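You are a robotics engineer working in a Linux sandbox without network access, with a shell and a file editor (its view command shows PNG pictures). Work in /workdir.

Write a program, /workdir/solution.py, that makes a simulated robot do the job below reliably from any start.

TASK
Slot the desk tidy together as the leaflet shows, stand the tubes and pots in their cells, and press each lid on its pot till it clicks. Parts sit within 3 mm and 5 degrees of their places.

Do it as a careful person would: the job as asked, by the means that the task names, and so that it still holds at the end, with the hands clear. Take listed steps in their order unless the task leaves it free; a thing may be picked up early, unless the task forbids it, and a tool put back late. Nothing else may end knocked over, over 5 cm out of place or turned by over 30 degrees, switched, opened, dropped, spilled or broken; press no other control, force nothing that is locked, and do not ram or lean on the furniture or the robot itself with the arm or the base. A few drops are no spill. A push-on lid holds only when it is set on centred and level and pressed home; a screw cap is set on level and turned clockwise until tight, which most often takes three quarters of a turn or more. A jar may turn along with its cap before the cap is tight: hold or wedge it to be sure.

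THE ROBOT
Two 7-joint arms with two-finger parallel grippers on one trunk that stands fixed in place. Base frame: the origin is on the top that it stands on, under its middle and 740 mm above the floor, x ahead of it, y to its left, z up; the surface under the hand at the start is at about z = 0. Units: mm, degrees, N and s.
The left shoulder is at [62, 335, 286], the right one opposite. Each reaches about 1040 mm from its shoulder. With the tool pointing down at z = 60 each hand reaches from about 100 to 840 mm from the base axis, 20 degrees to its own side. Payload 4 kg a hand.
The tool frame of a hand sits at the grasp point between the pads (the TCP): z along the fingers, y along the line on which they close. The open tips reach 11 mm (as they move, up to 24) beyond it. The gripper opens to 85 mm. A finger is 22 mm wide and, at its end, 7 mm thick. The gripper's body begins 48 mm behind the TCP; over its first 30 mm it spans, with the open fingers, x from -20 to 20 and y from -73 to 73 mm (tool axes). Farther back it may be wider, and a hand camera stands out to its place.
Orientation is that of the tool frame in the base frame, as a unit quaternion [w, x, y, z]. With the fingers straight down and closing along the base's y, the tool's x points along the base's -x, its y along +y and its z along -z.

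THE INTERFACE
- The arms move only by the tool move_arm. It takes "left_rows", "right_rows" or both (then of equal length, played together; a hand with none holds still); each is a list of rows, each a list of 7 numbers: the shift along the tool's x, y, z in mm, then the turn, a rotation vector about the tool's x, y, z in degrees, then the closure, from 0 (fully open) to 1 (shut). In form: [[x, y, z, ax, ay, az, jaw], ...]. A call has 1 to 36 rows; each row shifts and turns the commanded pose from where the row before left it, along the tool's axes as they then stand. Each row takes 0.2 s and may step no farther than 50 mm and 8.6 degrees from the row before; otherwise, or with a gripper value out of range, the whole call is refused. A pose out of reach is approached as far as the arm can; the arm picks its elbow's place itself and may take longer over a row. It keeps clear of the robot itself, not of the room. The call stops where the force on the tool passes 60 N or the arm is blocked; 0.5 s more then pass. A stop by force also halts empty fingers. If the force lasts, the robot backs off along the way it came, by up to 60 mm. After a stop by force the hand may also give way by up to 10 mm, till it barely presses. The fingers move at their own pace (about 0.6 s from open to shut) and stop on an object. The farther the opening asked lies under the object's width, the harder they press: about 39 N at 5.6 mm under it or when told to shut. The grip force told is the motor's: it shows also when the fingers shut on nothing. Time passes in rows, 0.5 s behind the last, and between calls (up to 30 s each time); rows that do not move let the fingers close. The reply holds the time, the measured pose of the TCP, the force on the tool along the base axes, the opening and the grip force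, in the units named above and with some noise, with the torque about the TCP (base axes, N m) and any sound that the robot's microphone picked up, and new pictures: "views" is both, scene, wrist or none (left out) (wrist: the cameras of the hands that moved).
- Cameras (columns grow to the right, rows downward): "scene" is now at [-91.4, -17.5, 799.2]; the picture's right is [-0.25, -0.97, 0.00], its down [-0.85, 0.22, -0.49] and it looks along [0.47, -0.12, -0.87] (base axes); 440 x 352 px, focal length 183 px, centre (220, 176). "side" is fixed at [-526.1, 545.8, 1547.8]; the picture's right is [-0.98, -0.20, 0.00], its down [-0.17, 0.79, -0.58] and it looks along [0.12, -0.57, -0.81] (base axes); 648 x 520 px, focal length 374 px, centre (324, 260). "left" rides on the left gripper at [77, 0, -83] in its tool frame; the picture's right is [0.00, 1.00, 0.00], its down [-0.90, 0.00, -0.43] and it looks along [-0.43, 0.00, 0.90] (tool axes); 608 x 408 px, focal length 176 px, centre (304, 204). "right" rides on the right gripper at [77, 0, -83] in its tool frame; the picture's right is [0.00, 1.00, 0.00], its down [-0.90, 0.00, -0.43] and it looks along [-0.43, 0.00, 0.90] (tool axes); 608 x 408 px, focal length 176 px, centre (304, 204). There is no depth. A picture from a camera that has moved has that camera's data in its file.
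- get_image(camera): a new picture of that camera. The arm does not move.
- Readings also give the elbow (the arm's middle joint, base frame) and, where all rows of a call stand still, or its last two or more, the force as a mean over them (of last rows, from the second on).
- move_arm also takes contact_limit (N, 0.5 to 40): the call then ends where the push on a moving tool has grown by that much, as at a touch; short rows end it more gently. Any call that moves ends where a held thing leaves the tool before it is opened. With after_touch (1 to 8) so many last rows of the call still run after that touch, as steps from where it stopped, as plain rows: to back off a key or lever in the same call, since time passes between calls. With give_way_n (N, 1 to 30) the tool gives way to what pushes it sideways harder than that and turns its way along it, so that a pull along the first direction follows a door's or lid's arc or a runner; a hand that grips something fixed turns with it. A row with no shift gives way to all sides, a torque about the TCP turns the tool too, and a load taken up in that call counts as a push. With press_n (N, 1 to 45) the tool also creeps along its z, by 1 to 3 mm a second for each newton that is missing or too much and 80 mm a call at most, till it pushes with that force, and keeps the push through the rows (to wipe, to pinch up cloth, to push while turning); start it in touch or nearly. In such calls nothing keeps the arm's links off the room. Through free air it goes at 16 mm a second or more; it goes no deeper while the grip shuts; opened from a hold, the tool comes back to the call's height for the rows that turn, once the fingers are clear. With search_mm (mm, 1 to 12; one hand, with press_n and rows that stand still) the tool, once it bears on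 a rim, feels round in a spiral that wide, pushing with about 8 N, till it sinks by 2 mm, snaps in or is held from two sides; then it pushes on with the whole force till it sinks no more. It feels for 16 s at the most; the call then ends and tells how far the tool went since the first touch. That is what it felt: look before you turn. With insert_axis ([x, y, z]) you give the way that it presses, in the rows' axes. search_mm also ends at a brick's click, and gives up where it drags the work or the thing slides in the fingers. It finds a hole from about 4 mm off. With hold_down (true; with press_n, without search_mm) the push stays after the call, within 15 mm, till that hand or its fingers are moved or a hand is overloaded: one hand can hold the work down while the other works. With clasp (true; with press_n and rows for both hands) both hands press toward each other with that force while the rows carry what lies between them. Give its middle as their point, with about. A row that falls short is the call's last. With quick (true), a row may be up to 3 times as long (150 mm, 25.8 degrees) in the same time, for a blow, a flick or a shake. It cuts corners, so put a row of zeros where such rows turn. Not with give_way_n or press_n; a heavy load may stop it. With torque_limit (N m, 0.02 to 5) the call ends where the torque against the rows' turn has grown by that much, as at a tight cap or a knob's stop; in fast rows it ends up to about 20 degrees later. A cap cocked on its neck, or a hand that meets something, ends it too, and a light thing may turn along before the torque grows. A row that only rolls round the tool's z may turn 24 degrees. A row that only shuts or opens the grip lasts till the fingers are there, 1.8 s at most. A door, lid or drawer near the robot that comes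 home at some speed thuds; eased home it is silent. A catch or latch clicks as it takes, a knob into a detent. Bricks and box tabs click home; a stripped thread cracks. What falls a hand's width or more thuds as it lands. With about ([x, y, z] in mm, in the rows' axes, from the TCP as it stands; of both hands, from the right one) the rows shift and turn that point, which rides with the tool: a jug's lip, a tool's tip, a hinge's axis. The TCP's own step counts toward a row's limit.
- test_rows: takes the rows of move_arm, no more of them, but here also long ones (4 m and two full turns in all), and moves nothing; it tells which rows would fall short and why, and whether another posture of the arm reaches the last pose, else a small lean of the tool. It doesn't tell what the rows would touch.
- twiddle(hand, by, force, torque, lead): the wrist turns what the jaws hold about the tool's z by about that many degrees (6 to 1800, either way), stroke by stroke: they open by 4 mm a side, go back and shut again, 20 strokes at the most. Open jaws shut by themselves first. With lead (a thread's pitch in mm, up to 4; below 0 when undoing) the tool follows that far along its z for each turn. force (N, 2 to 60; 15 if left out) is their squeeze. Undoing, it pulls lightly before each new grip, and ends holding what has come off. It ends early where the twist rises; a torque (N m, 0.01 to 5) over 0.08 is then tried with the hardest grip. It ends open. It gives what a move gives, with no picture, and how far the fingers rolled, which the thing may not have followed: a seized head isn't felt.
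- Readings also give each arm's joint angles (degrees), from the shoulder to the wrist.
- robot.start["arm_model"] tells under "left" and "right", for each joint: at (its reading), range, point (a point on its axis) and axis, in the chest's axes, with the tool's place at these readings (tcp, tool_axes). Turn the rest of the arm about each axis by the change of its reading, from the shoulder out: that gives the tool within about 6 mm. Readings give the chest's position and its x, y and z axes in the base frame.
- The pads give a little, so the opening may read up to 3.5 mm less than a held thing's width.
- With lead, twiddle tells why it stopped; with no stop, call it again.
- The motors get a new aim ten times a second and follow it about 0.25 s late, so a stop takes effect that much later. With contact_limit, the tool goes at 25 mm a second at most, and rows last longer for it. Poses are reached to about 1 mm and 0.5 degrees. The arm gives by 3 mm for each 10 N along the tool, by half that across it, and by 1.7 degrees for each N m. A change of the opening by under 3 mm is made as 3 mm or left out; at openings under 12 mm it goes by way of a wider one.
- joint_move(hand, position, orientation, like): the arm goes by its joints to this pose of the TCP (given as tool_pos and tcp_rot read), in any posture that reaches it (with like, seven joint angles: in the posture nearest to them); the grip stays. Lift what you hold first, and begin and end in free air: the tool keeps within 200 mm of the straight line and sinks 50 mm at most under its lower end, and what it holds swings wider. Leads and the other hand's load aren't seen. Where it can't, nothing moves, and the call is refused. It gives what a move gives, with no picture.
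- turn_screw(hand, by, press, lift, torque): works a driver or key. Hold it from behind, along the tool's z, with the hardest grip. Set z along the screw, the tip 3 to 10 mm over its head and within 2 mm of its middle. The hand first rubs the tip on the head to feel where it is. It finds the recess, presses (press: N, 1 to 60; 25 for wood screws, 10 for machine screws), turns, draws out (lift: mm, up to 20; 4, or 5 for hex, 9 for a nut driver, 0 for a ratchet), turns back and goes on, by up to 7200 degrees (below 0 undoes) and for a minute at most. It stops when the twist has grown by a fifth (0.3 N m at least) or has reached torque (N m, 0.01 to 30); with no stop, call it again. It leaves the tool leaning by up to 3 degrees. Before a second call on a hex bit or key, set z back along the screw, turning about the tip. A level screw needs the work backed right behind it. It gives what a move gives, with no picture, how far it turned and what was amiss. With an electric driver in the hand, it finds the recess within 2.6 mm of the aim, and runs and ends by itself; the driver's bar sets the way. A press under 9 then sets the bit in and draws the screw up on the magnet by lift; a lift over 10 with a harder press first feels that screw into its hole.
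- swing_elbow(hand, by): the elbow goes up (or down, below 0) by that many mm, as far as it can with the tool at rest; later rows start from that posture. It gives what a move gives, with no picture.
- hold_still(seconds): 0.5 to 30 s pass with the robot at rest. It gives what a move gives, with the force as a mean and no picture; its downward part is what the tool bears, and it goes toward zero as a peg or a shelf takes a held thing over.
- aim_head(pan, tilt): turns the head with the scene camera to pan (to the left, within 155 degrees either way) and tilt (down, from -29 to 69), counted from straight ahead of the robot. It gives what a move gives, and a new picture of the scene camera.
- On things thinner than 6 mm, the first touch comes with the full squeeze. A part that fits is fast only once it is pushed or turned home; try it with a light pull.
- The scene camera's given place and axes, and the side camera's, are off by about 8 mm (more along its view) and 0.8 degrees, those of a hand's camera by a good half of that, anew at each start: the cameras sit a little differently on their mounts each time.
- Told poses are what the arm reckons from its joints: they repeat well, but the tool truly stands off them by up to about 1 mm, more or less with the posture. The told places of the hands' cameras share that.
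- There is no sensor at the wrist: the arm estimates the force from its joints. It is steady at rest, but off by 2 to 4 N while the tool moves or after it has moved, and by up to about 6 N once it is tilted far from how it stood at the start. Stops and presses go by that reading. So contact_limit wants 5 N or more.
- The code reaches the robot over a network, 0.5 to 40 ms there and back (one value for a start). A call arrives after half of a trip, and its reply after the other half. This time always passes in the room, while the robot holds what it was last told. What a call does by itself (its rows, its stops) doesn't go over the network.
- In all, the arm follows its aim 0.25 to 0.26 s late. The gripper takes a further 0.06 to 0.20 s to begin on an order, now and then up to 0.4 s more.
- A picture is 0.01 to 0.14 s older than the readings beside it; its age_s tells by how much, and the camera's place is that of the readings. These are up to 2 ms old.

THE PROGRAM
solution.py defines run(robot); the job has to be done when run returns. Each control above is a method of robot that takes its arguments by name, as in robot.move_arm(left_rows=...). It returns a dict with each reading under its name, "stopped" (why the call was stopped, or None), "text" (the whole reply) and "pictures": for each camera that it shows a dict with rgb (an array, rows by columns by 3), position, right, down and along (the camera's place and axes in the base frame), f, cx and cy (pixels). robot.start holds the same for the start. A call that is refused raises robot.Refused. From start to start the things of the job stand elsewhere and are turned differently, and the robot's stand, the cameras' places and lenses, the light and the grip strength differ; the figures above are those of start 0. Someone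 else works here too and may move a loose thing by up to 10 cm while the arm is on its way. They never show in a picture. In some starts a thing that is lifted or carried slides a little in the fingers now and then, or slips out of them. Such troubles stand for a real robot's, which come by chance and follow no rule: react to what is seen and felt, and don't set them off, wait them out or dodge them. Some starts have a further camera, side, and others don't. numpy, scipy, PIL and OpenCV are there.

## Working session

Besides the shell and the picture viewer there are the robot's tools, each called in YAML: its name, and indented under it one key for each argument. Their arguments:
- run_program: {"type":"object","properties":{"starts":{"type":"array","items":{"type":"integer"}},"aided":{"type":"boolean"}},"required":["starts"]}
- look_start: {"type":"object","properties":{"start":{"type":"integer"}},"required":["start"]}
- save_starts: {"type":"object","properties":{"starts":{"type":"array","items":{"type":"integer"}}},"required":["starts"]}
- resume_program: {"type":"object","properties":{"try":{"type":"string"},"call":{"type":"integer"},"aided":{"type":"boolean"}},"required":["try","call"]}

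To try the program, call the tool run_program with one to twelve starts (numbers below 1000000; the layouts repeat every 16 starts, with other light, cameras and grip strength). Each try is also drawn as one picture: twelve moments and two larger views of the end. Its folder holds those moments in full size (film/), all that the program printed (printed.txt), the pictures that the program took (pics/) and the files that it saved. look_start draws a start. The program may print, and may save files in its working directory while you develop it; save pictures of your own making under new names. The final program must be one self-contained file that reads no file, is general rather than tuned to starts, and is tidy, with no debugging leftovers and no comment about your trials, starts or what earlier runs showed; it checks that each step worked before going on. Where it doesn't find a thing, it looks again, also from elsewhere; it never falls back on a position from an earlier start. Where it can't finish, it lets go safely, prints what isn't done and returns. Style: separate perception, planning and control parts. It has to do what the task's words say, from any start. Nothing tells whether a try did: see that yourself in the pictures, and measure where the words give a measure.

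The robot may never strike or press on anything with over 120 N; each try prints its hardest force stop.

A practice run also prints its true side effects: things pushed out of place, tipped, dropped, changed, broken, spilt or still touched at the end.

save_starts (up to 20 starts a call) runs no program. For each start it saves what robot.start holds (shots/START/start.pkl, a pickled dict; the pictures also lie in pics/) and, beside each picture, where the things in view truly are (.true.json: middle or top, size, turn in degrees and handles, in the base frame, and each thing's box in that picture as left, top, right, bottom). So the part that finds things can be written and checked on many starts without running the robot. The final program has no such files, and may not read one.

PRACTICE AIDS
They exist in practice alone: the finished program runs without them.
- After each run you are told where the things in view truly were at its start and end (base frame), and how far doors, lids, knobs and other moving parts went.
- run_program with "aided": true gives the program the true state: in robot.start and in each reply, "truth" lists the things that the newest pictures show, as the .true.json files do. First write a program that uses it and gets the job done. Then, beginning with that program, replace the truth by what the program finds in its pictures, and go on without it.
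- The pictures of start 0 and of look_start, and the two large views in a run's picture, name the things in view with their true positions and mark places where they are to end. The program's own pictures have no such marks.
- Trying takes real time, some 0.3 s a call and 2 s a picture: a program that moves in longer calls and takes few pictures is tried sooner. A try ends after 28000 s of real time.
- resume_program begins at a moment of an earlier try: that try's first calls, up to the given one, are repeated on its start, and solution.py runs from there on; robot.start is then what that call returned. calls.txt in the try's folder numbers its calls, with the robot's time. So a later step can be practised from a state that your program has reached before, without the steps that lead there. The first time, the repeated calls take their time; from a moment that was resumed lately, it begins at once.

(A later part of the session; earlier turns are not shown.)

```bash
cd /workdir/dev; cat > e.py <<'E'
from ed import *
sub('40','''        joints = np.array(model["point"]) + robot.start["chest position"]
        self.shoulder = np.array([*joints[0, :2], joints[1, 2]])
''','''        joints = np.array(model["point"])
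        self.shoulder = np.array([*joints[0, :2], joints[1, 2]]) + robot.start["chest position"]
''')
sub('40','np.linalg.norm(self.pose.pos - joints[5])','np.linalg.norm(model["tcp"] - joints[5])')
E
python3 e.py; cat >> b.py <<'E'
import time
t=time.time(); q=plan_handover(p,sc,arms); print(time.time()-t)
sc.loose[p]=Pose([425.9,-100.8,18.3],turn([0,-119,0]))
t=time.time(); q=plan_drag(p,sc,arms); print(time.time()-t, q.arm.side,q.on_face,q.cost,q.shift)
for q in sorted(NOTES['drags'][0],key=by_cost)[:6]: print(q.arm.side,q.on_face,q.cost,q.shift)
E
python3 b.py; cat src/27_fallen.py
```

```text
('left', np.float64(19.15182064270109), array([ 400.5 , -229.9 ,   25.07]))
('left', np.float64(20.247675195681524), array([ 400.5 , -229.9 ,   25.07]))
('right', np.float64(7.974033390484851), array([ 434.5 , -247.4 ,   25.07]))
('right', np.float64(18.326477811603915), array([ 434.5 , -247.4 ,   25.07]))
0.8813445568084717
3.76226806640625 right False 138.3392560210695 [  0. -90.  -0.]
right False 138.3392560210695 [  0. -90.  -0.]
right False 143.87439078845495 [  0. -55.  -0.]
right False 146.90930764526723 [   0. -160.   -0.]
right False 166.00325347263953 [   0. -125.   -0.]
right True 177.66312012742918 [ -0. -70.   0.]
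right True 188.56424121668627 [ -0. -45.   0.]
# ======================================================================================
# Perception: fallen parts
# ======================================================================================

def brownness(rgb):
    """A measure of colour that shadows hardly change: grey board is low in it, wood middling, brown board high."""
    logs = np.log(rgb + 6.0)
    return logs[..., 0] - logs[..., 2] + 0.16 * logs.mean(-1)


def likeness(part, rgb, wood):
    """How far each pixel's colour speaks for the part, from -1 to 1, where bare wood shows the colour `wood`."""
    if isinstance(part, Panel):
        browner = brownness(rgb) - brownness(wood)
        greener = np.log((rgb[..., 1] + 6.0) / (rgb[..., 0] + 6.0) * wood[0] / wood[1])
        votes = np.min([browner - part.shade[0], part.shade[1] - browner, 0.3 - greener], 0) / 0.06
    else:
        votes = 4.0 * tint(part, rgb.reshape(-1, 3)).reshape(rgb.shape[:2]) - 1.0
    return np.clip(votes, -1.0, 1.0) * np.clip(rgb.max(-1) / 60.0, 0.0, 1.0) ** 2


class Witness:
    """What a view shows beyond the known things: colours, at half its size, and edges."""

    def __init__(self, view, scene, look_alikes):
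        self.view, self.votes = view, None
        rows, columns = np.mgrid[0:view.rgb.shape[0]:2, 0:view.rgb.shape[1]:2] + 0.5
        sideways = (np.dstack([columns, rows]) - view.centre) / view.focal
        rays = view.camera.apply(np.dstack([sideways, np.ones_like(rows)]))
        trays, parts, alike = (np.min([solid.entry(view.camera.pos, rays) for solid in solids], 0).clip(max=2000.0)
                               for solids in (map(Solid, scene.trays()), scene.solids(), look_alikes))
        self.depth = np.float32(np.minimum(trays, parts))
        self.rgb = cv2.resize(view.rgb, rows.shape[::-1], interpolation=cv2.INTER_AREA)
        self.wood = self.rgb[(view.free[::2, ::2] > 0) & (trays < parts)]
        self.explained = cv2.dilate(np.uint8(alike < np.minimum(trays, parts + 1.0)), np.ones((3, 3))) > 0
        logs = cv2.GaussianBlur(np.log(view.rgb + 15.0), (0, 0), 0.8)
        slopes = (np.gradient(logs, axis=1) + 1j * np.gradient(logs, axis=0)) ** 2
        known = np.kron(cv2.morphologyEx(self.depth, cv2.MORPH_GRADIENT, np.ones((3, 3))) > 14.0, np.ones((2, 2)))
        slopes = slopes.mean(-1) / (np.abs(slopes).mean(-1) + 0.035 ** 2) * view.free * (1.0 - 0.6 * known)
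        self.edges = cv2.GaussianBlur(np.float32(np.dstack([slopes.real, slopes.imag])), (0, 0), 0.8)

    def ask_for(self, part, wood):
        votes = np.minimum(likeness(part, self.rgb, wood), np.where(self.explained, 0.2, 1.0))
        self.votes = np.float32(votes * self.view.free[::2, ::2])

    def _sight(self, points):
        view = self.view
        pixels = view.project(points)
        depth = view.pick(self.depth, pixels / 2 - 0.25, cv2.INTER_NEAREST)
        return pixels, (points - view.camera.pos) @ view.camera.rot[:, 2] < depth + 4.0

    def colour(self, points):
        """How far the colour at rows of points speaks for the part asked for; 0 where they are hidden."""
        pixels, in_sight = self._sight(points)
        return self.view.pick(self.votes, pixels / 2 - 0.25) * in_sight

    def halo(self, corners):
        """How far the colour just outside the outline of each row of corners speaks for the part too."""
        pixels, ways = self.view.project(corners), circle(1.0, 0.0, 12)[:, :2]
        middles = pixels.mean(1, keepdims=True)
        reach = ((pixels - middles) @ ways.T).max(1) + 4.0
        return self.view.pick(self.votes, (middles + reach[..., None] * ways) / 2 - 0.25).clip(0.0).mean(1)

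    def lines(self, points, ahead):
        """How well the picture's edges run from rows of points toward those ahead, from -1 to 1."""
        pixels, in_sight = self._sight(points)
        run, edges = (self.view.project(ahead) - pixels) @ [1, 1j], self.view.pick(self.edges, pixels) @ [1, -1j]
        return -(edges * run ** 2).real / (np.abs(run) ** 2 + 1e-3) * in_sight


def panel_lines(panel, x=0.0, spacing=4.0):
    """The border and the sides of the notches in a plane of a panel."""
    border = panel.border() + [x, 0.0, 0.0]
    return (sum(line_edge(a, b, unit((a + b) / 2 - border.mean(0)), ANY_CHANGE, 0, spacing)
                for a, b in zip(border, np.roll(border, -1, 0)))
            + sum(line_edge([x, y + side * NOTCH / 2, low + 1.0], [x, y + side * NOTCH / 2, high - 1.0], [0, side, 0],
                            ANY_CHANGE, NOTCHES, spacing) for y, low, high in panel.notches for side in (-1, 1)))


class Search:
    """A search for a part that may lie any way up.  Many poses are tried at once, each as its middle and its axes."""

    def __init__(self, views, part, scene):
        self.part = part
        unlike = [other for other in PARTS if isinstance(other, Panel) and not isinstance(part, Panel)]
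        look_alikes = [*scene.solids(but=unlike), *scene.leaflets(12.0)]
        self.witnesses = [Witness(view, scene, look_alikes) for view in views]
        wood = np.concatenate([witness.wood for witness in self.witnesses])
        for witness in self.witnesses:
            witness.ask_for(part, np.median(wood, 0) if len(wood) else np.array([200.0, 175.0, 145.0]))
        self.tops = np.concatenate([pose.apply(other.outline()[::4]) for other, pose in scene.poses().items()])
        self.supports = KDTree(self.tops)
        self.random = np.random.default_rng(0)

    def _placed(self, points, middles, axes):
        return (points - self.part.middle) @ axes.transpose(0, 2, 1) + middles[:, None]

    def _cuts(self, middles, axes):
        """How many points on the tops of known things lie above the panel."""
        panel, tops = self.part, self.tops[np.linalg.norm(self.tops - middles.mean(0), axis=1) < 260.0]
        local = (tops - middles[:, None]) @ axes + panel.middle
        drop = local[..., 0] / np.where(np.abs(axes[:, 2:, 0]) < 0.05, 0.05, axes[:, 2:, 0])
        y, z = local[..., 1] - drop * axes[:, 2:, 1], local[..., 2] - drop * axes[:, 2:, 2]
        return ((drop > 6.0) & (np.abs(y) < panel.half_length - 4.0) & (z > 4.0) & (z < panel.top(y) - 4.0)).sum(1)

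    def _afloat(self, middles, lowest):
        """How unlikely it is that the part rests as high as it does, for want of a known thing near it."""
        gaps = self.supports.query(middles)[0] - np.linalg.norm(self.part.corners() - self.part.middle, axis=1).max()
        return 0.03 * np.minimum(lowest - BASE_TOP - 10.0, gaps + 20.0).clip(0.0)

    def _panel_scores(self, middles, axes, sharp):
        panel, lines, border = self.part, panel_lines(self.part, spacing=12.0), self.part.border(6.0)
        halo = np.linspace(border, np.roll(border, -1, 0), 4, endpoint=False).reshape(-1, 3)
        inside, outside, starts, ends = (self._placed(points, middles, axes) for points in
                                         (panel.filling(), halo, lines.points, lines.points + lines.along))
        scores = []
        for witness in self.witnesses:
            facing = (unit(witness.view.camera.pos - middles) * axes[:, :, 0]).sum(1)
            score = np.abs(facing) ** 0.5 * (witness.colour(inside).mean(1) - witness.colour(outside).clip(0.0).mean(1))
            to_face = (np.sign(facing)[:, None] * BOARD / 2 * axes[:, :, 0])[:, None]
            scores.append(score + 1.5 * witness.lines(starts + to_face, ends + to_face).mean(1) if sharp else score)
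        return np.mean(scores, 0) - 0.1 * self._cuts(middles, axes).clip(max=5)

    def scores(self, middles, axes, sharp=True):
        """How well the views bear the poses out: by colour, and with `sharp` by edges too."""
        corners = self._placed(self.part.corners(), middles, axes)
        lowest = corners[..., 2].min(1)
        unlikely = -0.1 * lowest.clip(max=0.0) + self._afloat(middles, lowest)
        if isinstance(self.part, Panel):
            return self._panel_scores(middles, axes, sharp) - unlikely
        inside = self._placed(self.part.filling(), middles, axes)
        scores = [witness.colour(inside).mean(1) - witness.halo(corners) for witness in self.witnesses]
        return np.mean(scores, 0) - unlikely

    def _scatter(self, place, reach, number, yaw=None):
        """Random poses round a place, mostly such as things come to rest in; with a yaw, leaning ones along it."""
        def often(usual, unusual):
            return np.where(self.random.random(number) < 0.6, usual, unusual)

        uniform = partial(self.random.uniform, size=number)
        if yaw is None:
            angles = np.c_[often(self.random.choice([-90, 0, 90], number) + uniform(-12, 12), uniform(-180, 180)),
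                           often(uniform(-3, 3), self.random.normal(0, 18, number)), uniform(0, 360)]
            rest = often(uniform(0, BASE_TOP), uniform(0, 90))
        else:
            angles = np.c_[uniform(-60, 60), uniform(-2, 2), yaw + uniform(-6, 6)]
            rest = uniform(RACK_FLOOR, BASE_TOP + 2.0)
        axes = Rotation.from_euler("yxz", angles, degrees=True).as_matrix()
        lowest = self._placed(self.part.corners(), np.zeros((number, 3)), axes)[..., 2].min(1)
        return place * [1, 1, 0] + np.c_[uniform(-reach, reach), uniform(-reach, reach), rest - lowest], axes

    def guesses(self, place, reach, yaw=None, count=8):
        """The likeliest poses round a place: the best of many, improved by ever smaller random steps."""
        batches = [self._scatter(place, reach, 10000, yaw) for _ in range(6 if yaw is None else 2)]
        scores = np.concatenate([self.scores(*batch, sharp=yaw is not None) for batch in batches])
        middles, axes = (np.concatenate(values) for values in zip(*batches))
        rounds = list(zip((1000, 600, 400, 300, 200, 150, 100, 60, 60, 60), np.geomspace(12.0, 1.5, 10)))
        for keep, step in rounds if yaw is None else rounds[5:]:
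            brood = 6000 // keep
            parents = np.repeat(np.argsort(-scores)[:keep], brood)
            steps = step * self.random.normal(size=(len(parents), 6)) * self.random.random((len(parents), 1))
            steps[::brood] = 0.0
            middles, axes = middles[parents] + steps[:, :3], axes[parents] @ turn(steps[:, 3:] * [1, 2, 1])
            scores = self.scores(middles, axes, sharp=step < 7.0)
            best = scores.reshape(keep, brood).argmax(1) + brood * np.arange(keep)
            middles, axes, scores = middles[best], axes[best], scores[best]
        poses = []
        for index in np.argsort(-scores):
            pose = Pose(middles[index] - axes[index] @ self.part.middle, axes[index])
            if all(np.linalg.norm(pose.pos - other.pos) > 5.0 for other in poses):
                poses.append(pose)
        return poses[:count]


def likely_place(views, part, scene):
    """The place on the table where the views show a fallen cup's or a lid's colour best."""
    search, grid = Search(views, part, scene), Area(*TABLE, 8.0)
    middles = np.c_[grid.x.ravel(), grid.y.ravel(), np.full(grid.x.size, min(part.height / 2, CUP_RADIUS))]
    ways_up = [about_z(yaw) @ turn([0.0, 90.0 * isinstance(part, Cup), 0.0]) for yaw in (0.0, 45.0, 90.0, 135.0)]
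    scores = np.max([search.scores(middles, np.tile(axes, (len(middles), 1, 1))) for axes in ways_up], 0)
    return middles[scores.argmax()] * [1, 1, 0]


def edges_any_way(part, view, pose):
    """The edges that a part shows plainly in the view."""
    eye = pose.local(view.camera.pos)
    if isinstance(part, Panel):
        lines = panel_lines(part, math.copysign(BOARD / 2, eye[0]))
        sight = unit(eye - lines.points)
        return lines[np.where(lines.label == NOTCHES, np.abs(sight[:, 0]) > 0.35, (sight * lines.across).sum(1) < 0.15)]
    if isinstance(part, Cup):
        bodies = [cylinder(CUP_RADIUS, 0.0, part.height)]
        ends = circle_edge(CUP_BORE, part.height * (eye[2] > 0.0), -1.0)
        plain = np.abs(unit(eye - ends.points)[:, 2]) > 0.2 if not 0.0 < eye[2] < part.height else []
    else:
        bodies = [cylinder(CUP_RADIUS, PLUG, LID_DISC), cylinder(CUP_BORE, 0.0, PLUG),
                  cylinder(KNOB_RADIUS, LID_DISC, part.height, 12)]
        ends = circle_edge(KNOB_RADIUS, part.height, 1.0, BLUE, KNOB, 20)
        plain = unit(eye - ends.points)[:, 2] > 0.2
    return silhouette(view, pose, bodies, ANY_CHANGE) + ends[plain]


def fit_any_way(views, part, guess, blockers=(), reaches=(5, 3, 2, 1.5), slack=(6, 6, 6, 8, 8, 8)):
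    """A part's pose near the guess, whichever way up it is."""
    panels = [(part, level(0.0, 0.0, 0.0))] if isinstance(part, Panel) else []
    slack = slack if panels else [*slack[:5], 0.0]
    return fit_edges(views, partial(edges_any_way, part), guess, slack, reaches, blockers, panels=panels)


def find_any_way(views, part, scene, place, reach):
    """The likeliest pose for a part that has fallen round a place.

    A panel is known by its colour, flutes and notches; it is likelier to lie flat, or to stand in or by its groove."""
    search, blockers = Search(views, part, scene), [*scene.solids(), *map(Solid, scene.trays(BASE_TOP - 3.0))]

    def judged(guess, favour=1.0, **options):
        fit = fit_any_way(views, part, guess, blockers, **options)
        score, colour = (search.scores(fit.pose.apply([part.middle]), fit.pose.rot[None], sharp)[0]
                         for sharp in (True, False))
        flutes = fit.count(FLUTES) / max(40, sum(match.expected for match in fit.matches[len(views):]))
        marks = np.clip(max(colour, 0.0) / 0.5 + flutes / 0.6 + fit.count(NOTCHES) / 150, 0.1, 1.0)
        sureness = favour * marks * fit.share() ** 2 * np.clip(score, 0.0, 1.0) ** 0.5
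        note('judged', part, fit, score, favour)
        return sureness * favour ** 1.5 * fit.count() ** 0.7 * (1.0 + flutes), Sighting(sureness, fit.pose)

    verdicts = [judged(pose) for guess in search.guesses(place, reach) for pose in (guess, part.turned_over(guess))]
    if isinstance(part, Panel):
        for groove in (scene.seat(part), scene.base @ part.home):
            if np.linalg.norm(groove.pos - place) < reach:
                verdicts += [judged(guess) for guess in search.guesses(groove.pos, 70.0, groove.yaw, 5)]
                verdicts.append(judged(groove, 1.4, reaches=(2, 1.5), slack=(1, 0.3, 0, 0, 3, 0)))
        best = max(verdicts, key=first)[1].pose
        verdicts += [judged(part.laid_flat(best, z), 1.1, slack=(0.3, 6, 6, 8, 0, 0))
                     for z in (BOARD / 2, BASE_TOP + BOARD / 2)]
    return max(verdicts, key=first)[1]


def hollowness(views, pot, pose, blockers):
    """How far the views show a pot's top as a hole, which is dark or unevenly lit, and not as its even card foot."""
    rings = np.r_[circle(5.0, pot.height, 6), circle(11.0, pot.height, 12)], circle(CUP_RADIUS - 1.8, pot.height)
    total = 0.0
    for view in views:
        facing = unit(pose.local(view.camera.pos) - pot.height * UP)[2]
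        disc, rim = (np.log(view.colours(pose.apply(points), blockers)[:, 0] + 6.0) for points in rings)
        if facing > 0.2 and min(len(disc), len(rim)) > 8:
            total += facing * np.clip(np.percentile(rim, 75) - np.median(disc) + 2.0 * disc.std() - 1.25, -0.6, 0.6)
    return total


def right_way_up(views, cup, pose, last, scene):
    """Which end of a cup is its top: a pot's is open; a tube's is the higher, or the farther from its last place."""
    ways = (pose, cup.turned_over(pose))
    if cup in POTS:
        return max(ways, key=lambda way: hollowness(views, cup, way, scene.solids(but=[cup])))
    return min(ways, key=lambda way: np.linalg.norm(way.pos - last) + 10.0 * max(0.0, way.tilt - 95.0))


# ======================================================================================
# Perception: held parts
# ======================================================================================

def fit_held_by_edges(views, panel, guess):
    """The pose of a panel that is held by its edges, where it may have slid along or swung."""
    fits = [fit_any_way(views, panel, guess.nudged([0, along, 0, 0, 0, swing]), reaches=(4, 2, 1.5))
            for along in (0.0, -7.0, 7.0, -14.0, 14.0) for swing in (0.0, -8.0, 8.0)]
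    return max(fits, key=Fit.count)


def fit_held_by_top(views, panel, guess):
    """The pose of a panel that is held by its faces, anywhere near the guess in its own plane."""
    fits = [fit_any_way(views, panel, guess.nudged([0, along, up, pitch, 0, 0]), reaches=(4, 2, 1.5),
                        slack=(1, 9, 9, 9, 0.5, 0.5))
            for along, up, pitch in itertools.product((0.0, -9.0, 9.0), (0.0, -8.0, 8.0, -16.0), (0.0, -6.0, 6.0))]
    return max(fits, key=Fit.count)
```

```bash
cd /workdir/dev; sed -i 's/^_PANELS=False/_PANELS=True/' drops.py; ./final.sh; python3 lint.py; ./build.sh dev/rec.py dev/drops.py
```

```text
2625 solution.py
2791 solution.py
```

run_program:
  starts: [115,116,117,118,119,120,121,122]
  aided: true

```text
start 115: the program ran to its end; ended at 1138 s after 540 calls; force stops 0; side effects: none; picture: runs/031_start115/film.png
truly, at the start (base frame, mm): grooved base middle [228.0, -47.0, 8.0], turned 180.0 degrees; sloping panel middle [355.0, 263.0, 43.0], turned -90.0 degrees; sloping panel middle [355.0, 229.0, 43.0], turned -90.0 degrees; sloping panel middle [355.0, 195.0, 43.0], turned -90.0 degrees; sloping panel middle [355.0, 161.0, 43.0], turned -90.0 degrees; low slotted panel middle [436.0, 0.0, 23.0], turned -90.0 degrees; medium slotted panel middle [470.0, 0.0, 30.0], turned -90.0 degrees; tall slotted panel middle [504.0, 0.0, 37.0], turned -90.0 degrees; blue pen tube middle [437.0, -290.0, 56.0], turned 34.0 degrees; teal pen tube middle [333.0, -283.0, 50.0], turned 27.0 degrees; purple pen tube middle [567.0, -289.0, 44.0], turned 119.0 degrees; red little pot middle [197.0, -230.0, 31.0], turned 51.0 degrees; orange little pot middle [405.0, -182.0, 31.0], turned 105.0 degrees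; yellow little pot middle [314.0, -198.0, 31.0], turned -47.0 degrees; red pot lid middle [370.0, 84.0, 13.0], turned -100.0 degrees; orange pot lid middle [261.0, 91.0, 13.0], turned 109.0 degrees
truly, at the end (base frame, mm): grooved base middle [228.0, -51.0, 8.0], turned 179.0 degrees; sloping panel middle [301.0, 308.0, 8.0], turned 91.0 degrees; sloping panel middle [256.0, -52.0, 44.0], turned 179.0 degrees; sloping panel middle [297.0, 74.0, 14.0], turned -133.0 degrees; sloping panel middle [144.0, -50.0, 44.0], turned 179.0 degrees; low slotted panel middle [436.0, 0.0, 23.0], turned -90.0 degrees; medium slotted panel middle [470.0, 0.0, 30.0], turned -90.0 degrees; tall slotted panel middle [504.0, 0.0, 37.0], turned -90.0 degrees; blue pen tube middle [437.0, -290.0, 56.0], turned 34.0 degrees; teal pen tube middle [333.0, -283.0, 50.0], turned 27.0 degrees; purple pen tube middle [567.0, -289.0, 44.0], turned 119.0 degrees; red little pot middle [197.0, -230.0, 31.0], turned 51.0 degrees; orange little pot middle [405.0, -182.0, 31.0], turned 105.0 degrees; yellow little pot middle [314.0, -198.0, 31.0], turned -47.0 degrees; red pot lid middle [370.0, 84.0, 13.0], turned -100.0 degrees; orange pot lid middle [259.0, 87.0, 13.0], turned 107.0 degrees
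Not finished: the sloping panel 1 could not be taken.  Not fitted: sloping panel 1, sloping panel 3, tall slotted panel, medium slotted panel, low slotted panel.
off: 56.0 0.7 56.0 0.7 297.1 247.5 207.3
time 1138.0 views 149

start 116: the program ran to its end; ended at 2671 s after 1492 calls; force stops 0; side effects: none; picture: runs/031_start116/film.png
truly, at the start (base frame, mm): grooved base middle [170.0, -32.0, 8.0], turned 75.0 degrees; sloping panel middle [355.0, 263.0, 43.0], turned -90.0 degrees; sloping panel middle [355.0, 229.0, 43.0], turned -90.0 degrees; sloping panel middle [355.0, 195.0, 43.0], turned -90.0 degrees; sloping panel middle [355.0, 161.0, 43.0], turned -90.0 degrees; low slotted panel middle [436.0, 0.0, 23.0], turned -90.0 degrees; medium slotted panel middle [470.0, 0.0, 30.0], turned -90.0 degrees; tall slotted panel middle [504.0, 0.0, 37.0], turned -90.0 degrees; blue pen tube middle [572.0, -292.0, 56.0], turned 44.0 degrees; teal pen tube middle [426.0, -278.0, 50.0], turned -140.0 degrees; purple pen tube middle [469.0, -201.0, 44.0], turned 31.0 degrees; red little pot middle [362.0, -192.0, 31.0], turned -88.0 degrees; orange little pot middle [166.0, -218.0, 31.0], turned -76.0 degrees; yellow little pot middle [336.0, -301.0, 31.0], turned 115.0 degrees; red pot lid middle [159.0, 185.0, 13.0], turned -42.0 degrees; orange pot lid middle [328.0, 83.0, 13.0], turned -105.0 degrees
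truly, at the end (base frame, mm): grooved base middle [166.0, -27.0, 8.0], turned 73.0 degrees; sloping panel middle [129.0, -152.0, 10.0], turned -107.0 degrees; sloping panel middle [152.0, -79.0, 19.0], turned -106.0 degrees; sloping panel middle [159.0, -35.0, 17.0], turned -109.0 degrees; sloping panel middle [208.0, 108.0, 7.0], turned 72.0 degrees; low slotted panel middle [436.0, 0.0, 23.0], turned -90.0 degrees; medium slotted panel middle [470.0, 0.0, 30.0], turned -90.0 degrees; tall slotted panel middle [508.0, 0.0, 37.0], turned -90.0 degrees; blue pen tube middle [572.0, -292.0, 56.0], turned 44.0 degrees; teal pen tube middle [426.0, -278.0, 50.0], turned -140.0 degrees; purple pen tube middle [469.0, -201.0, 44.0], turned 31.0 degrees; red little pot middle [362.0, -192.0, 31.0], turned -88.0 degrees; orange little pot middle [166.0, -218.0, 31.0], turned -76.0 degrees; yellow little pot middle [336.0, -301.0, 31.0], turned 115.0 degrees; red pot lid middle [159.0, 185.0, 13.0], turned -42.0 degrees; orange pot lid middle [321.0, 71.0, 13.0], turned -74.0 degrees
Not finished: the tall slotted panel would not go in.  Not fitted: tall slotted panel, medium slotted panel, low slotted panel.
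off: 38.9/94deg 32.5/90deg 46.3/90deg 68.0/82deg 395.8/8deg 305.3 220.9
time 2671.0 views 391

start 117: the program ran to its end; ended at 1710 s after 814 calls; force stops 0; side effects: none; picture: runs/031_start117/film.png
truly, at the start (base frame, mm): grooved base middle [294.0, -75.0, 8.0], turned -80.0 degrees; sloping panel middle [355.0, 213.0, 43.0], turned -90.0 degrees; sloping panel middle [355.0, 179.0, 43.0], turned -90.0 degrees; sloping panel middle [355.0, 145.0, 43.0], turned -90.0 degrees; sloping panel middle [355.0, 111.0, 43.0], turned -90.0 degrees; low slotted panel middle [436.0, -50.0, 23.0], turned -90.0 degrees; medium slotted panel middle [470.0, -50.0, 30.0], turned -90.0 degrees; tall slotted panel middle [504.0, -50.0, 37.0], turned -90.0 degrees; blue pen tube middle [541.0, -334.0, 56.0], turned -15.0 degrees; teal pen tube middle [360.0, -345.0, 50.0], turned -7.0 degrees; purple pen tube middle [72.0, -109.0, 44.0], turned -91.0 degrees; red little pot middle [458.0, -256.0, 31.0], turned 55.0 degrees; orange little pot middle [143.0, -115.0, 31.0], turned -1.0 degrees; yellow little pot middle [201.0, -262.0, 31.0], turned 2.0 degrees; red pot lid middle [172.0, 111.0, 13.0], turned 89.0 degrees; orange pot lid middle [573.0, 230.0, 13.0], turned -156.0 degrees
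truly, at the end (base frame, mm): grooved base middle [295.0, -75.0, 8.0], turned -79.0 degrees; sloping panel middle [289.0, -48.0, 44.0], turned -79.0 degrees; sloping panel middle [354.0, 183.0, 42.0], turned -90.0 degrees; sloping panel middle [354.0, 163.0, 44.0], turned -90.0 degrees; sloping panel middle [312.0, -158.0, 44.0], turned -79.0 degrees; low slotted panel middle [436.0, -50.0, 23.0], turned -90.0 degrees; medium slotted panel middle [470.0, -50.0, 30.0], turned -90.0 degrees; tall slotted panel middle [504.0, -50.0, 37.0], turned -90.0 degrees; blue pen tube middle [541.0, -334.0, 56.0], turned -15.0 degrees; teal pen tube middle [360.0, -345.0, 50.0], turned -7.0 degrees; purple pen tube middle [72.0, -109.0, 44.0], turned -91.0 degrees; red little pot middle [458.0, -256.0, 31.0], turned 55.0 degrees; orange little pot middle [143.0, -115.0, 31.0], turned -1.0 degrees; yellow little pot middle [201.0, -262.0, 31.0], turned 2.0 degrees; red pot lid middle [172.0, 111.0, 13.0], turned 89.0 degrees; orange pot lid middle [573.0, 230.0, 13.0], turned -156.0 degrees
Not finished: the sloping panel 1 could not be taken.  Not fitted: sloping panel 1, sloping panel 3, tall slotted panel, medium slotted panel, low slotted panel.
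off: 56.4 1.0 55.7 1.2 155.0 177.0 199.4
time 1710.0 views 207

start 118: the program ran to its end; ended at 1081 s after 595 calls; force stops 0; side effects: none; picture: runs/031_start118/film.png
truly, at the start (base frame, mm): grooved base middle [231.0, -17.0, 8.0], turned 109.0 degrees; sloping panel middle [355.0, 263.0, 43.0], turned -90.0 degrees; sloping panel middle [355.0, 229.0, 43.0], turned -90.0 degrees; sloping panel middle [355.0, 195.0, 43.0], turned -90.0 degrees; sloping panel middle [355.0, 161.0, 43.0], turned -90.0 degrees; low slotted panel middle [436.0, 0.0, 23.0], turned -90.0 degrees; medium slotted panel middle [470.0, 0.0, 30.0], turned -90.0 degrees; tall slotted panel middle [504.0, 0.0, 37.0], turned -90.0 degrees; blue pen tube middle [472.0, -148.0, 56.0], turned 179.0 degrees; teal pen tube middle [443.0, -288.0, 50.0], turned 177.0 degrees; purple pen tube middle [351.0, -197.0, 44.0], turned 154.0 degrees; red little pot middle [242.0, -184.0, 31.0], turned -29.0 degrees; orange little pot middle [455.0, -227.0, 31.0], turned 91.0 degrees; yellow little pot middle [353.0, -272.0, 31.0], turned -130.0 degrees; red pot lid middle [32.0, 148.0, 13.0], turned 63.0 degrees; orange pot lid middle [482.0, 302.0, 13.0], turned -156.0 degrees
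truly, at the end (base frame, mm): grooved base middle [224.0, -1.0, 8.0], turned 110.0 degrees; sloping panel middle [253.0, -79.0, 44.0], turned 110.0 degrees; sloping panel middle [234.0, -27.0, 44.0], turned 110.0 degrees; sloping panel middle [215.0, 26.0, 44.0], turned 110.0 degrees; sloping panel middle [196.0, 79.0, 44.0], turned 110.0 degrees; low slotted panel middle [278.0, 19.0, 32.0], turned 110.0 degrees; medium slotted panel middle [225.0, 0.0, 39.0], turned 110.0 degrees; tall slotted panel middle [172.0, -19.0, 46.0], turned 110.0 degrees; blue pen tube middle [472.0, -148.0, 56.0], turned 179.0 degrees; teal pen tube middle [443.0, -288.0, 50.0], turned 177.0 degrees; purple pen tube middle [351.0, -197.0, 44.0], turned 154.0 degrees; red little pot middle [242.0, -184.0, 31.0], turned -29.0 degrees; orange little pot middle [455.0, -227.0, 31.0], turned 91.0 degrees; yellow little pot middle [353.0, -272.0, 31.0], turned -130.0 degrees; red pot lid middle [32.0, 148.0, 13.0], turned 63.0 degrees; orange pot lid middle [482.0, 302.0, 13.0], turned -156.0 degrees
off: 1.1 0.7 1.0 1.4 1.3 1.4 1.6
time 1081.4 views 156

start 119: the program ran to its end; ended at 1299 s after 727 calls; force stops 0; side effects: none; picture: runs/031_start119/film.png
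truly, at the start (base frame, mm): grooved base middle [329.0, 15.0, 8.0], turned -93.0 degrees; sloping panel middle [355.0, 263.0, 43.0], turned -90.0 degrees; sloping panel middle [355.0, 229.0, 43.0], turned -90.0 degrees; sloping panel middle [355.0, 195.0, 43.0], turned -90.0 degrees; sloping panel middle [355.0, 161.0, 43.0], turned -90.0 degrees; low slotted panel middle [436.0, 0.0, 23.0], turned -90.0 degrees; medium slotted panel middle [470.0, 0.0, 30.0], turned -90.0 degrees; tall slotted panel middle [504.0, 0.0, 37.0], turned -90.0 degrees; blue pen tube middle [536.0, -222.0, 56.0], turned -73.0 degrees; teal pen tube middle [487.0, -310.0, 50.0], turned 115.0 degrees; purple pen tube middle [89.0, -126.0, 44.0], turned -121.0 degrees; red little pot middle [280.0, -210.0, 31.0], turned 108.0 degrees; orange little pot middle [114.0, -45.0, 31.0], turned -32.0 degrees; yellow little pot middle [430.0, -146.0, 31.0], turned 52.0 degrees; red pot lid middle [181.0, 31.0, 13.0], turned 123.0 degrees; orange pot lid middle [149.0, 143.0, 13.0], turned 175.0 degrees
truly, at the end (base frame, mm): grooved base middle [327.0, 15.0, 8.0], turned -94.0 degrees; sloping panel middle [332.0, 100.0, 44.0], turned -94.0 degrees; sloping panel middle [329.0, 44.0, 44.0], turned -94.0 degrees; sloping panel middle [325.0, -12.0, 44.0], turned -94.0 degrees; sloping panel middle [322.0, -68.0, 44.0], turned -94.0 degrees; low slotted panel middle [271.0, 19.0, 32.0], turned 87.0 degrees; medium slotted panel middle [327.0, 16.0, 39.0], turned -93.0 degrees; tall slotted panel middle [383.0, 12.0, 46.0], turned -94.0 degrees; blue pen tube middle [536.0, -222.0, 56.0], turned -73.0 degrees; teal pen tube middle [487.0, -310.0, 50.0], turned 115.0 degrees; purple pen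 tube middle [89.0, -126.0, 44.0], turned -121.0 degrees; red little pot middle [280.0, -210.0, 31.0], turned 108.0 degrees; orange little pot middle [114.0, -45.0, 31.0], turned -32.0 degrees; yellow little pot middle [430.0, -146.0, 31.0], turned 52.0 degrees; red pot lid middle [181.0, 31.0, 13.0], turned 123.0 degrees; orange pot lid middle [149.0, 143.0, 13.0], turned 175.0 degrees
off: 1.6 1.2/2deg 1.1 1.3 0.9 1.0 0.2
time 1299.2 views 192

start 120: the program ran to its end; ended at 1487 s after 732 calls; force stops 0; side effects: none; picture: runs/031_start120/film.png
truly, at the start (base frame, mm): grooved base middle [202.0, 18.0, 8.0], turned 117.0 degrees; sloping panel middle [355.0, 263.0, 43.0], turned -90.0 degrees; sloping panel middle [355.0, 229.0, 43.0], turned -90.0 degrees; sloping panel middle [355.0, 195.0, 43.0], turned -90.0 degrees; sloping panel middle [355.0, 161.0, 43.0], turned -90.0 degrees; low slotted panel middle [436.0, 0.0, 23.0], turned -90.0 degrees; medium slotted panel middle [470.0, 0.0, 30.0], turned -90.0 degrees; tall slotted panel middle [504.0, 0.0, 37.0], turned -90.0 degrees; blue pen tube middle [513.0, -268.0, 56.0], turned -125.0 degrees; teal pen tube middle [496.0, -161.0, 50.0], turned 161.0 degrees; purple pen tube middle [376.0, -147.0, 44.0], turned -110.0 degrees; red little pot middle [375.0, 86.0, 31.0], turned -72.0 degrees; orange little pot middle [296.0, -193.0, 31.0], turned -15.0 degrees; yellow little pot middle [336.0, -293.0, 31.0], turned 27.0 degrees; red pot lid middle [175.0, 219.0, 13.0], turned -20.0 degrees; orange pot lid middle [420.0, 308.0, 13.0], turned -66.0 degrees
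truly, at the end (base frame, mm): grooved base middle [200.0, 16.0, 8.0], turned 118.0 degrees; sloping panel middle [263.0, -106.0, 7.0], turned -57.0 degrees; sloping panel middle [213.0, -10.0, 44.0], turned 118.0 degrees; sloping panel middle [187.0, 40.0, 44.0], turned 118.0 degrees; sloping panel middle [160.0, 89.0, 44.0], turned 118.0 degrees; low slotted panel middle [436.0, 0.0, 23.0], turned -90.0 degrees; medium slotted panel middle [470.0, 0.0, 30.0], turned -90.0 degrees; tall slotted panel middle [504.0, 0.0, 37.0], turned -90.0 degrees; blue pen tube middle [513.0, -268.0, 56.0], turned -125.0 degrees; teal pen tube middle [496.0, -161.0, 50.0], turned 161.0 degrees; purple pen tube middle [376.0, -147.0, 44.0], turned -110.0 degrees; red little pot middle [375.0, 86.0, 31.0], turned -72.0 degrees; orange little pot middle [296.0, -193.0, 31.0], turned -15.0 degrees; yellow little pot middle [336.0, -293.0, 31.0], turned 27.0 degrees; red pot lid middle [175.0, 219.0, 13.0], turned -20.0 degrees; orange pot lid middle [420.0, 308.0, 13.0], turned -66.0 degrees
Not finished: the sloping panel 1 could not be taken.  Not fitted: sloping panel 1, tall slotted panel, medium slotted panel, low slotted panel.
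off: 54.9 1.4 0.9 1.4 353.7 270.6 191.5
time 1487.0 views 171

start 121: the program ran to its end; ended at 1074 s after 574 calls; force stops 0; side effects: none; picture: runs/031_start121/film.png
truly, at the start (base frame, mm): grooved base middle [327.0, -75.0, 8.0], turned -94.0 degrees; sloping panel middle [355.0, 163.0, 43.0], turned -90.0 degrees; sloping panel middle [355.0, 129.0, 43.0], turned -90.0 degrees; sloping panel middle [355.0, 95.0, 43.0], turned -90.0 degrees; sloping panel middle [355.0, 61.0, 43.0], turned -90.0 degrees; low slotted panel middle [436.0, -100.0, 23.0], turned -90.0 degrees; medium slotted panel middle [470.0, -100.0, 30.0], turned -90.0 degrees; tall slotted panel middle [504.0, -100.0, 37.0], turned -90.0 degrees; blue pen tube middle [486.0, -276.0, 56.0], turned -76.0 degrees; teal pen tube middle [270.0, -322.0, 50.0], turned 73.0 degrees; purple pen tube middle [361.0, -226.0, 44.0], turned -154.0 degrees; red little pot middle [198.0, -233.0, 31.0], turned -57.0 degrees; orange little pot middle [161.0, -131.0, 31.0], turned -34.0 degrees; yellow little pot middle [402.0, -354.0, 31.0], turned 113.0 degrees; red pot lid middle [115.0, -1.0, 13.0], turned 41.0 degrees; orange pot lid middle [476.0, 77.0, 13.0], turned 81.0 degrees
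truly, at the end (base frame, mm): grooved base middle [320.0, -75.0, 8.0], turned -95.0 degrees; sloping panel middle [326.0, 9.0, 44.0], turned -95.0 degrees; sloping panel middle [322.0, -47.0, 44.0], turned -95.0 degrees; sloping panel middle [317.0, -103.0, 44.0], turned -95.0 degrees; sloping panel middle [313.0, -159.0, 44.0], turned -95.0 degrees; low slotted panel middle [263.0, -71.0, 32.0], turned -95.0 degrees; medium slotted panel middle [319.0, -75.0, 39.0], turned -95.0 degrees; tall slotted panel middle [375.0, -80.0, 46.0], turned -95.0 degrees; blue pen tube middle [486.0, -276.0, 56.0], turned -76.0 degrees; teal pen tube middle [270.0, -322.0, 50.0], turned 73.0 degrees; purple pen tube middle [361.0, -226.0, 44.0], turned -154.0 degrees; red little pot middle [198.0, -233.0, 31.0], turned -57.0 degrees; orange little pot middle [161.0, -131.0, 31.0], turned -34.0 degrees; yellow little pot middle [402.0, -354.0, 31.0], turned 113.0 degrees; red pot lid middle [115.0, -1.0, 13.0], turned 41.0 degrees; orange pot lid middle [476.0, 77.0, 13.0], turned 81.0 degrees
off: 1.4 0.7 0.8 0.7 0.8 1.0 1.5
time 1073.8 views 156

start 122: the program ran to its end; ended at 1131 s after 605 calls; force stops 0; side effects: none; picture: runs/031_start122/film.png
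truly, at the start (base frame, mm): grooved base middle [333.0, 15.0, 8.0], turned -88.0 degrees; sloping panel middle [355.0, 263.0, 43.0], turned -90.0 degrees; sloping panel middle [355.0, 229.0, 43.0], turned -90.0 degrees; sloping panel middle [355.0, 195.0, 43.0], turned -90.0 degrees; sloping panel middle [355.0, 161.0, 43.0], turned -90.0 degrees; low slotted panel middle [436.0, 0.0, 23.0], turned -90.0 degrees; medium slotted panel middle [470.0, 0.0, 30.0], turned -90.0 degrees; tall slotted panel middle [504.0, 0.0, 37.0], turned -90.0 degrees; blue pen tube middle [333.0, -306.0, 56.0], turned -151.0 degrees; teal pen tube middle [412.0, -260.0, 50.0], turned 49.0 degrees; purple pen tube middle [100.0, 87.0, 44.0], turned -77.0 degrees; red little pot middle [166.0, -59.0, 31.0], turned -156.0 degrees; orange little pot middle [289.0, -179.0, 31.0], turned -42.0 degrees; yellow little pot middle [98.0, -147.0, 31.0], turned 44.0 degrees; red pot lid middle [200.0, 109.0, 13.0], turned 15.0 degrees; orange pot lid middle [383.0, -166.0, 13.0], turned -162.0 degrees
truly, at the end (base frame, mm): grooved base middle [332.0, 14.0, 8.0], turned -88.0 degrees; sloping panel middle [329.0, 98.0, 44.0], turned -88.0 degrees; sloping panel middle [331.0, 42.0, 44.0], turned -88.0 degrees; sloping panel middle [333.0, -14.0, 44.0], turned -88.0 degrees; sloping panel middle [335.0, -70.0, 44.0], turned -88.0 degrees; low slotted panel middle [276.0, 12.0, 32.0], turned -88.0 degrees; medium slotted panel middle [332.0, 14.0, 39.0], turned -88.0 degrees; tall slotted panel middle [388.0, 16.0, 46.0], turned -88.0 degrees; blue pen tube middle [333.0, -306.0, 56.0], turned -151.0 degrees; teal pen tube middle [412.0, -260.0, 50.0], turned 49.0 degrees; purple pen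 tube middle [100.0, 87.0, 44.0], turned -77.0 degrees; red little pot middle [166.0, -59.0, 31.0], turned -156.0 degrees; orange little pot middle [289.0, -179.0, 31.0], turned -42.0 degrees; yellow little pot middle [98.0, -147.0, 31.0], turned 44.0 degrees; red pot lid middle [200.0, 109.0, 13.0], turned 15.0 degrees; orange pot lid middle [383.0, -166.0, 13.0], turned -162.0 degrees
off: 0.5 0.5 0.5 0.5 0.1 0.0 0.1
time 1131.2 views 158
```

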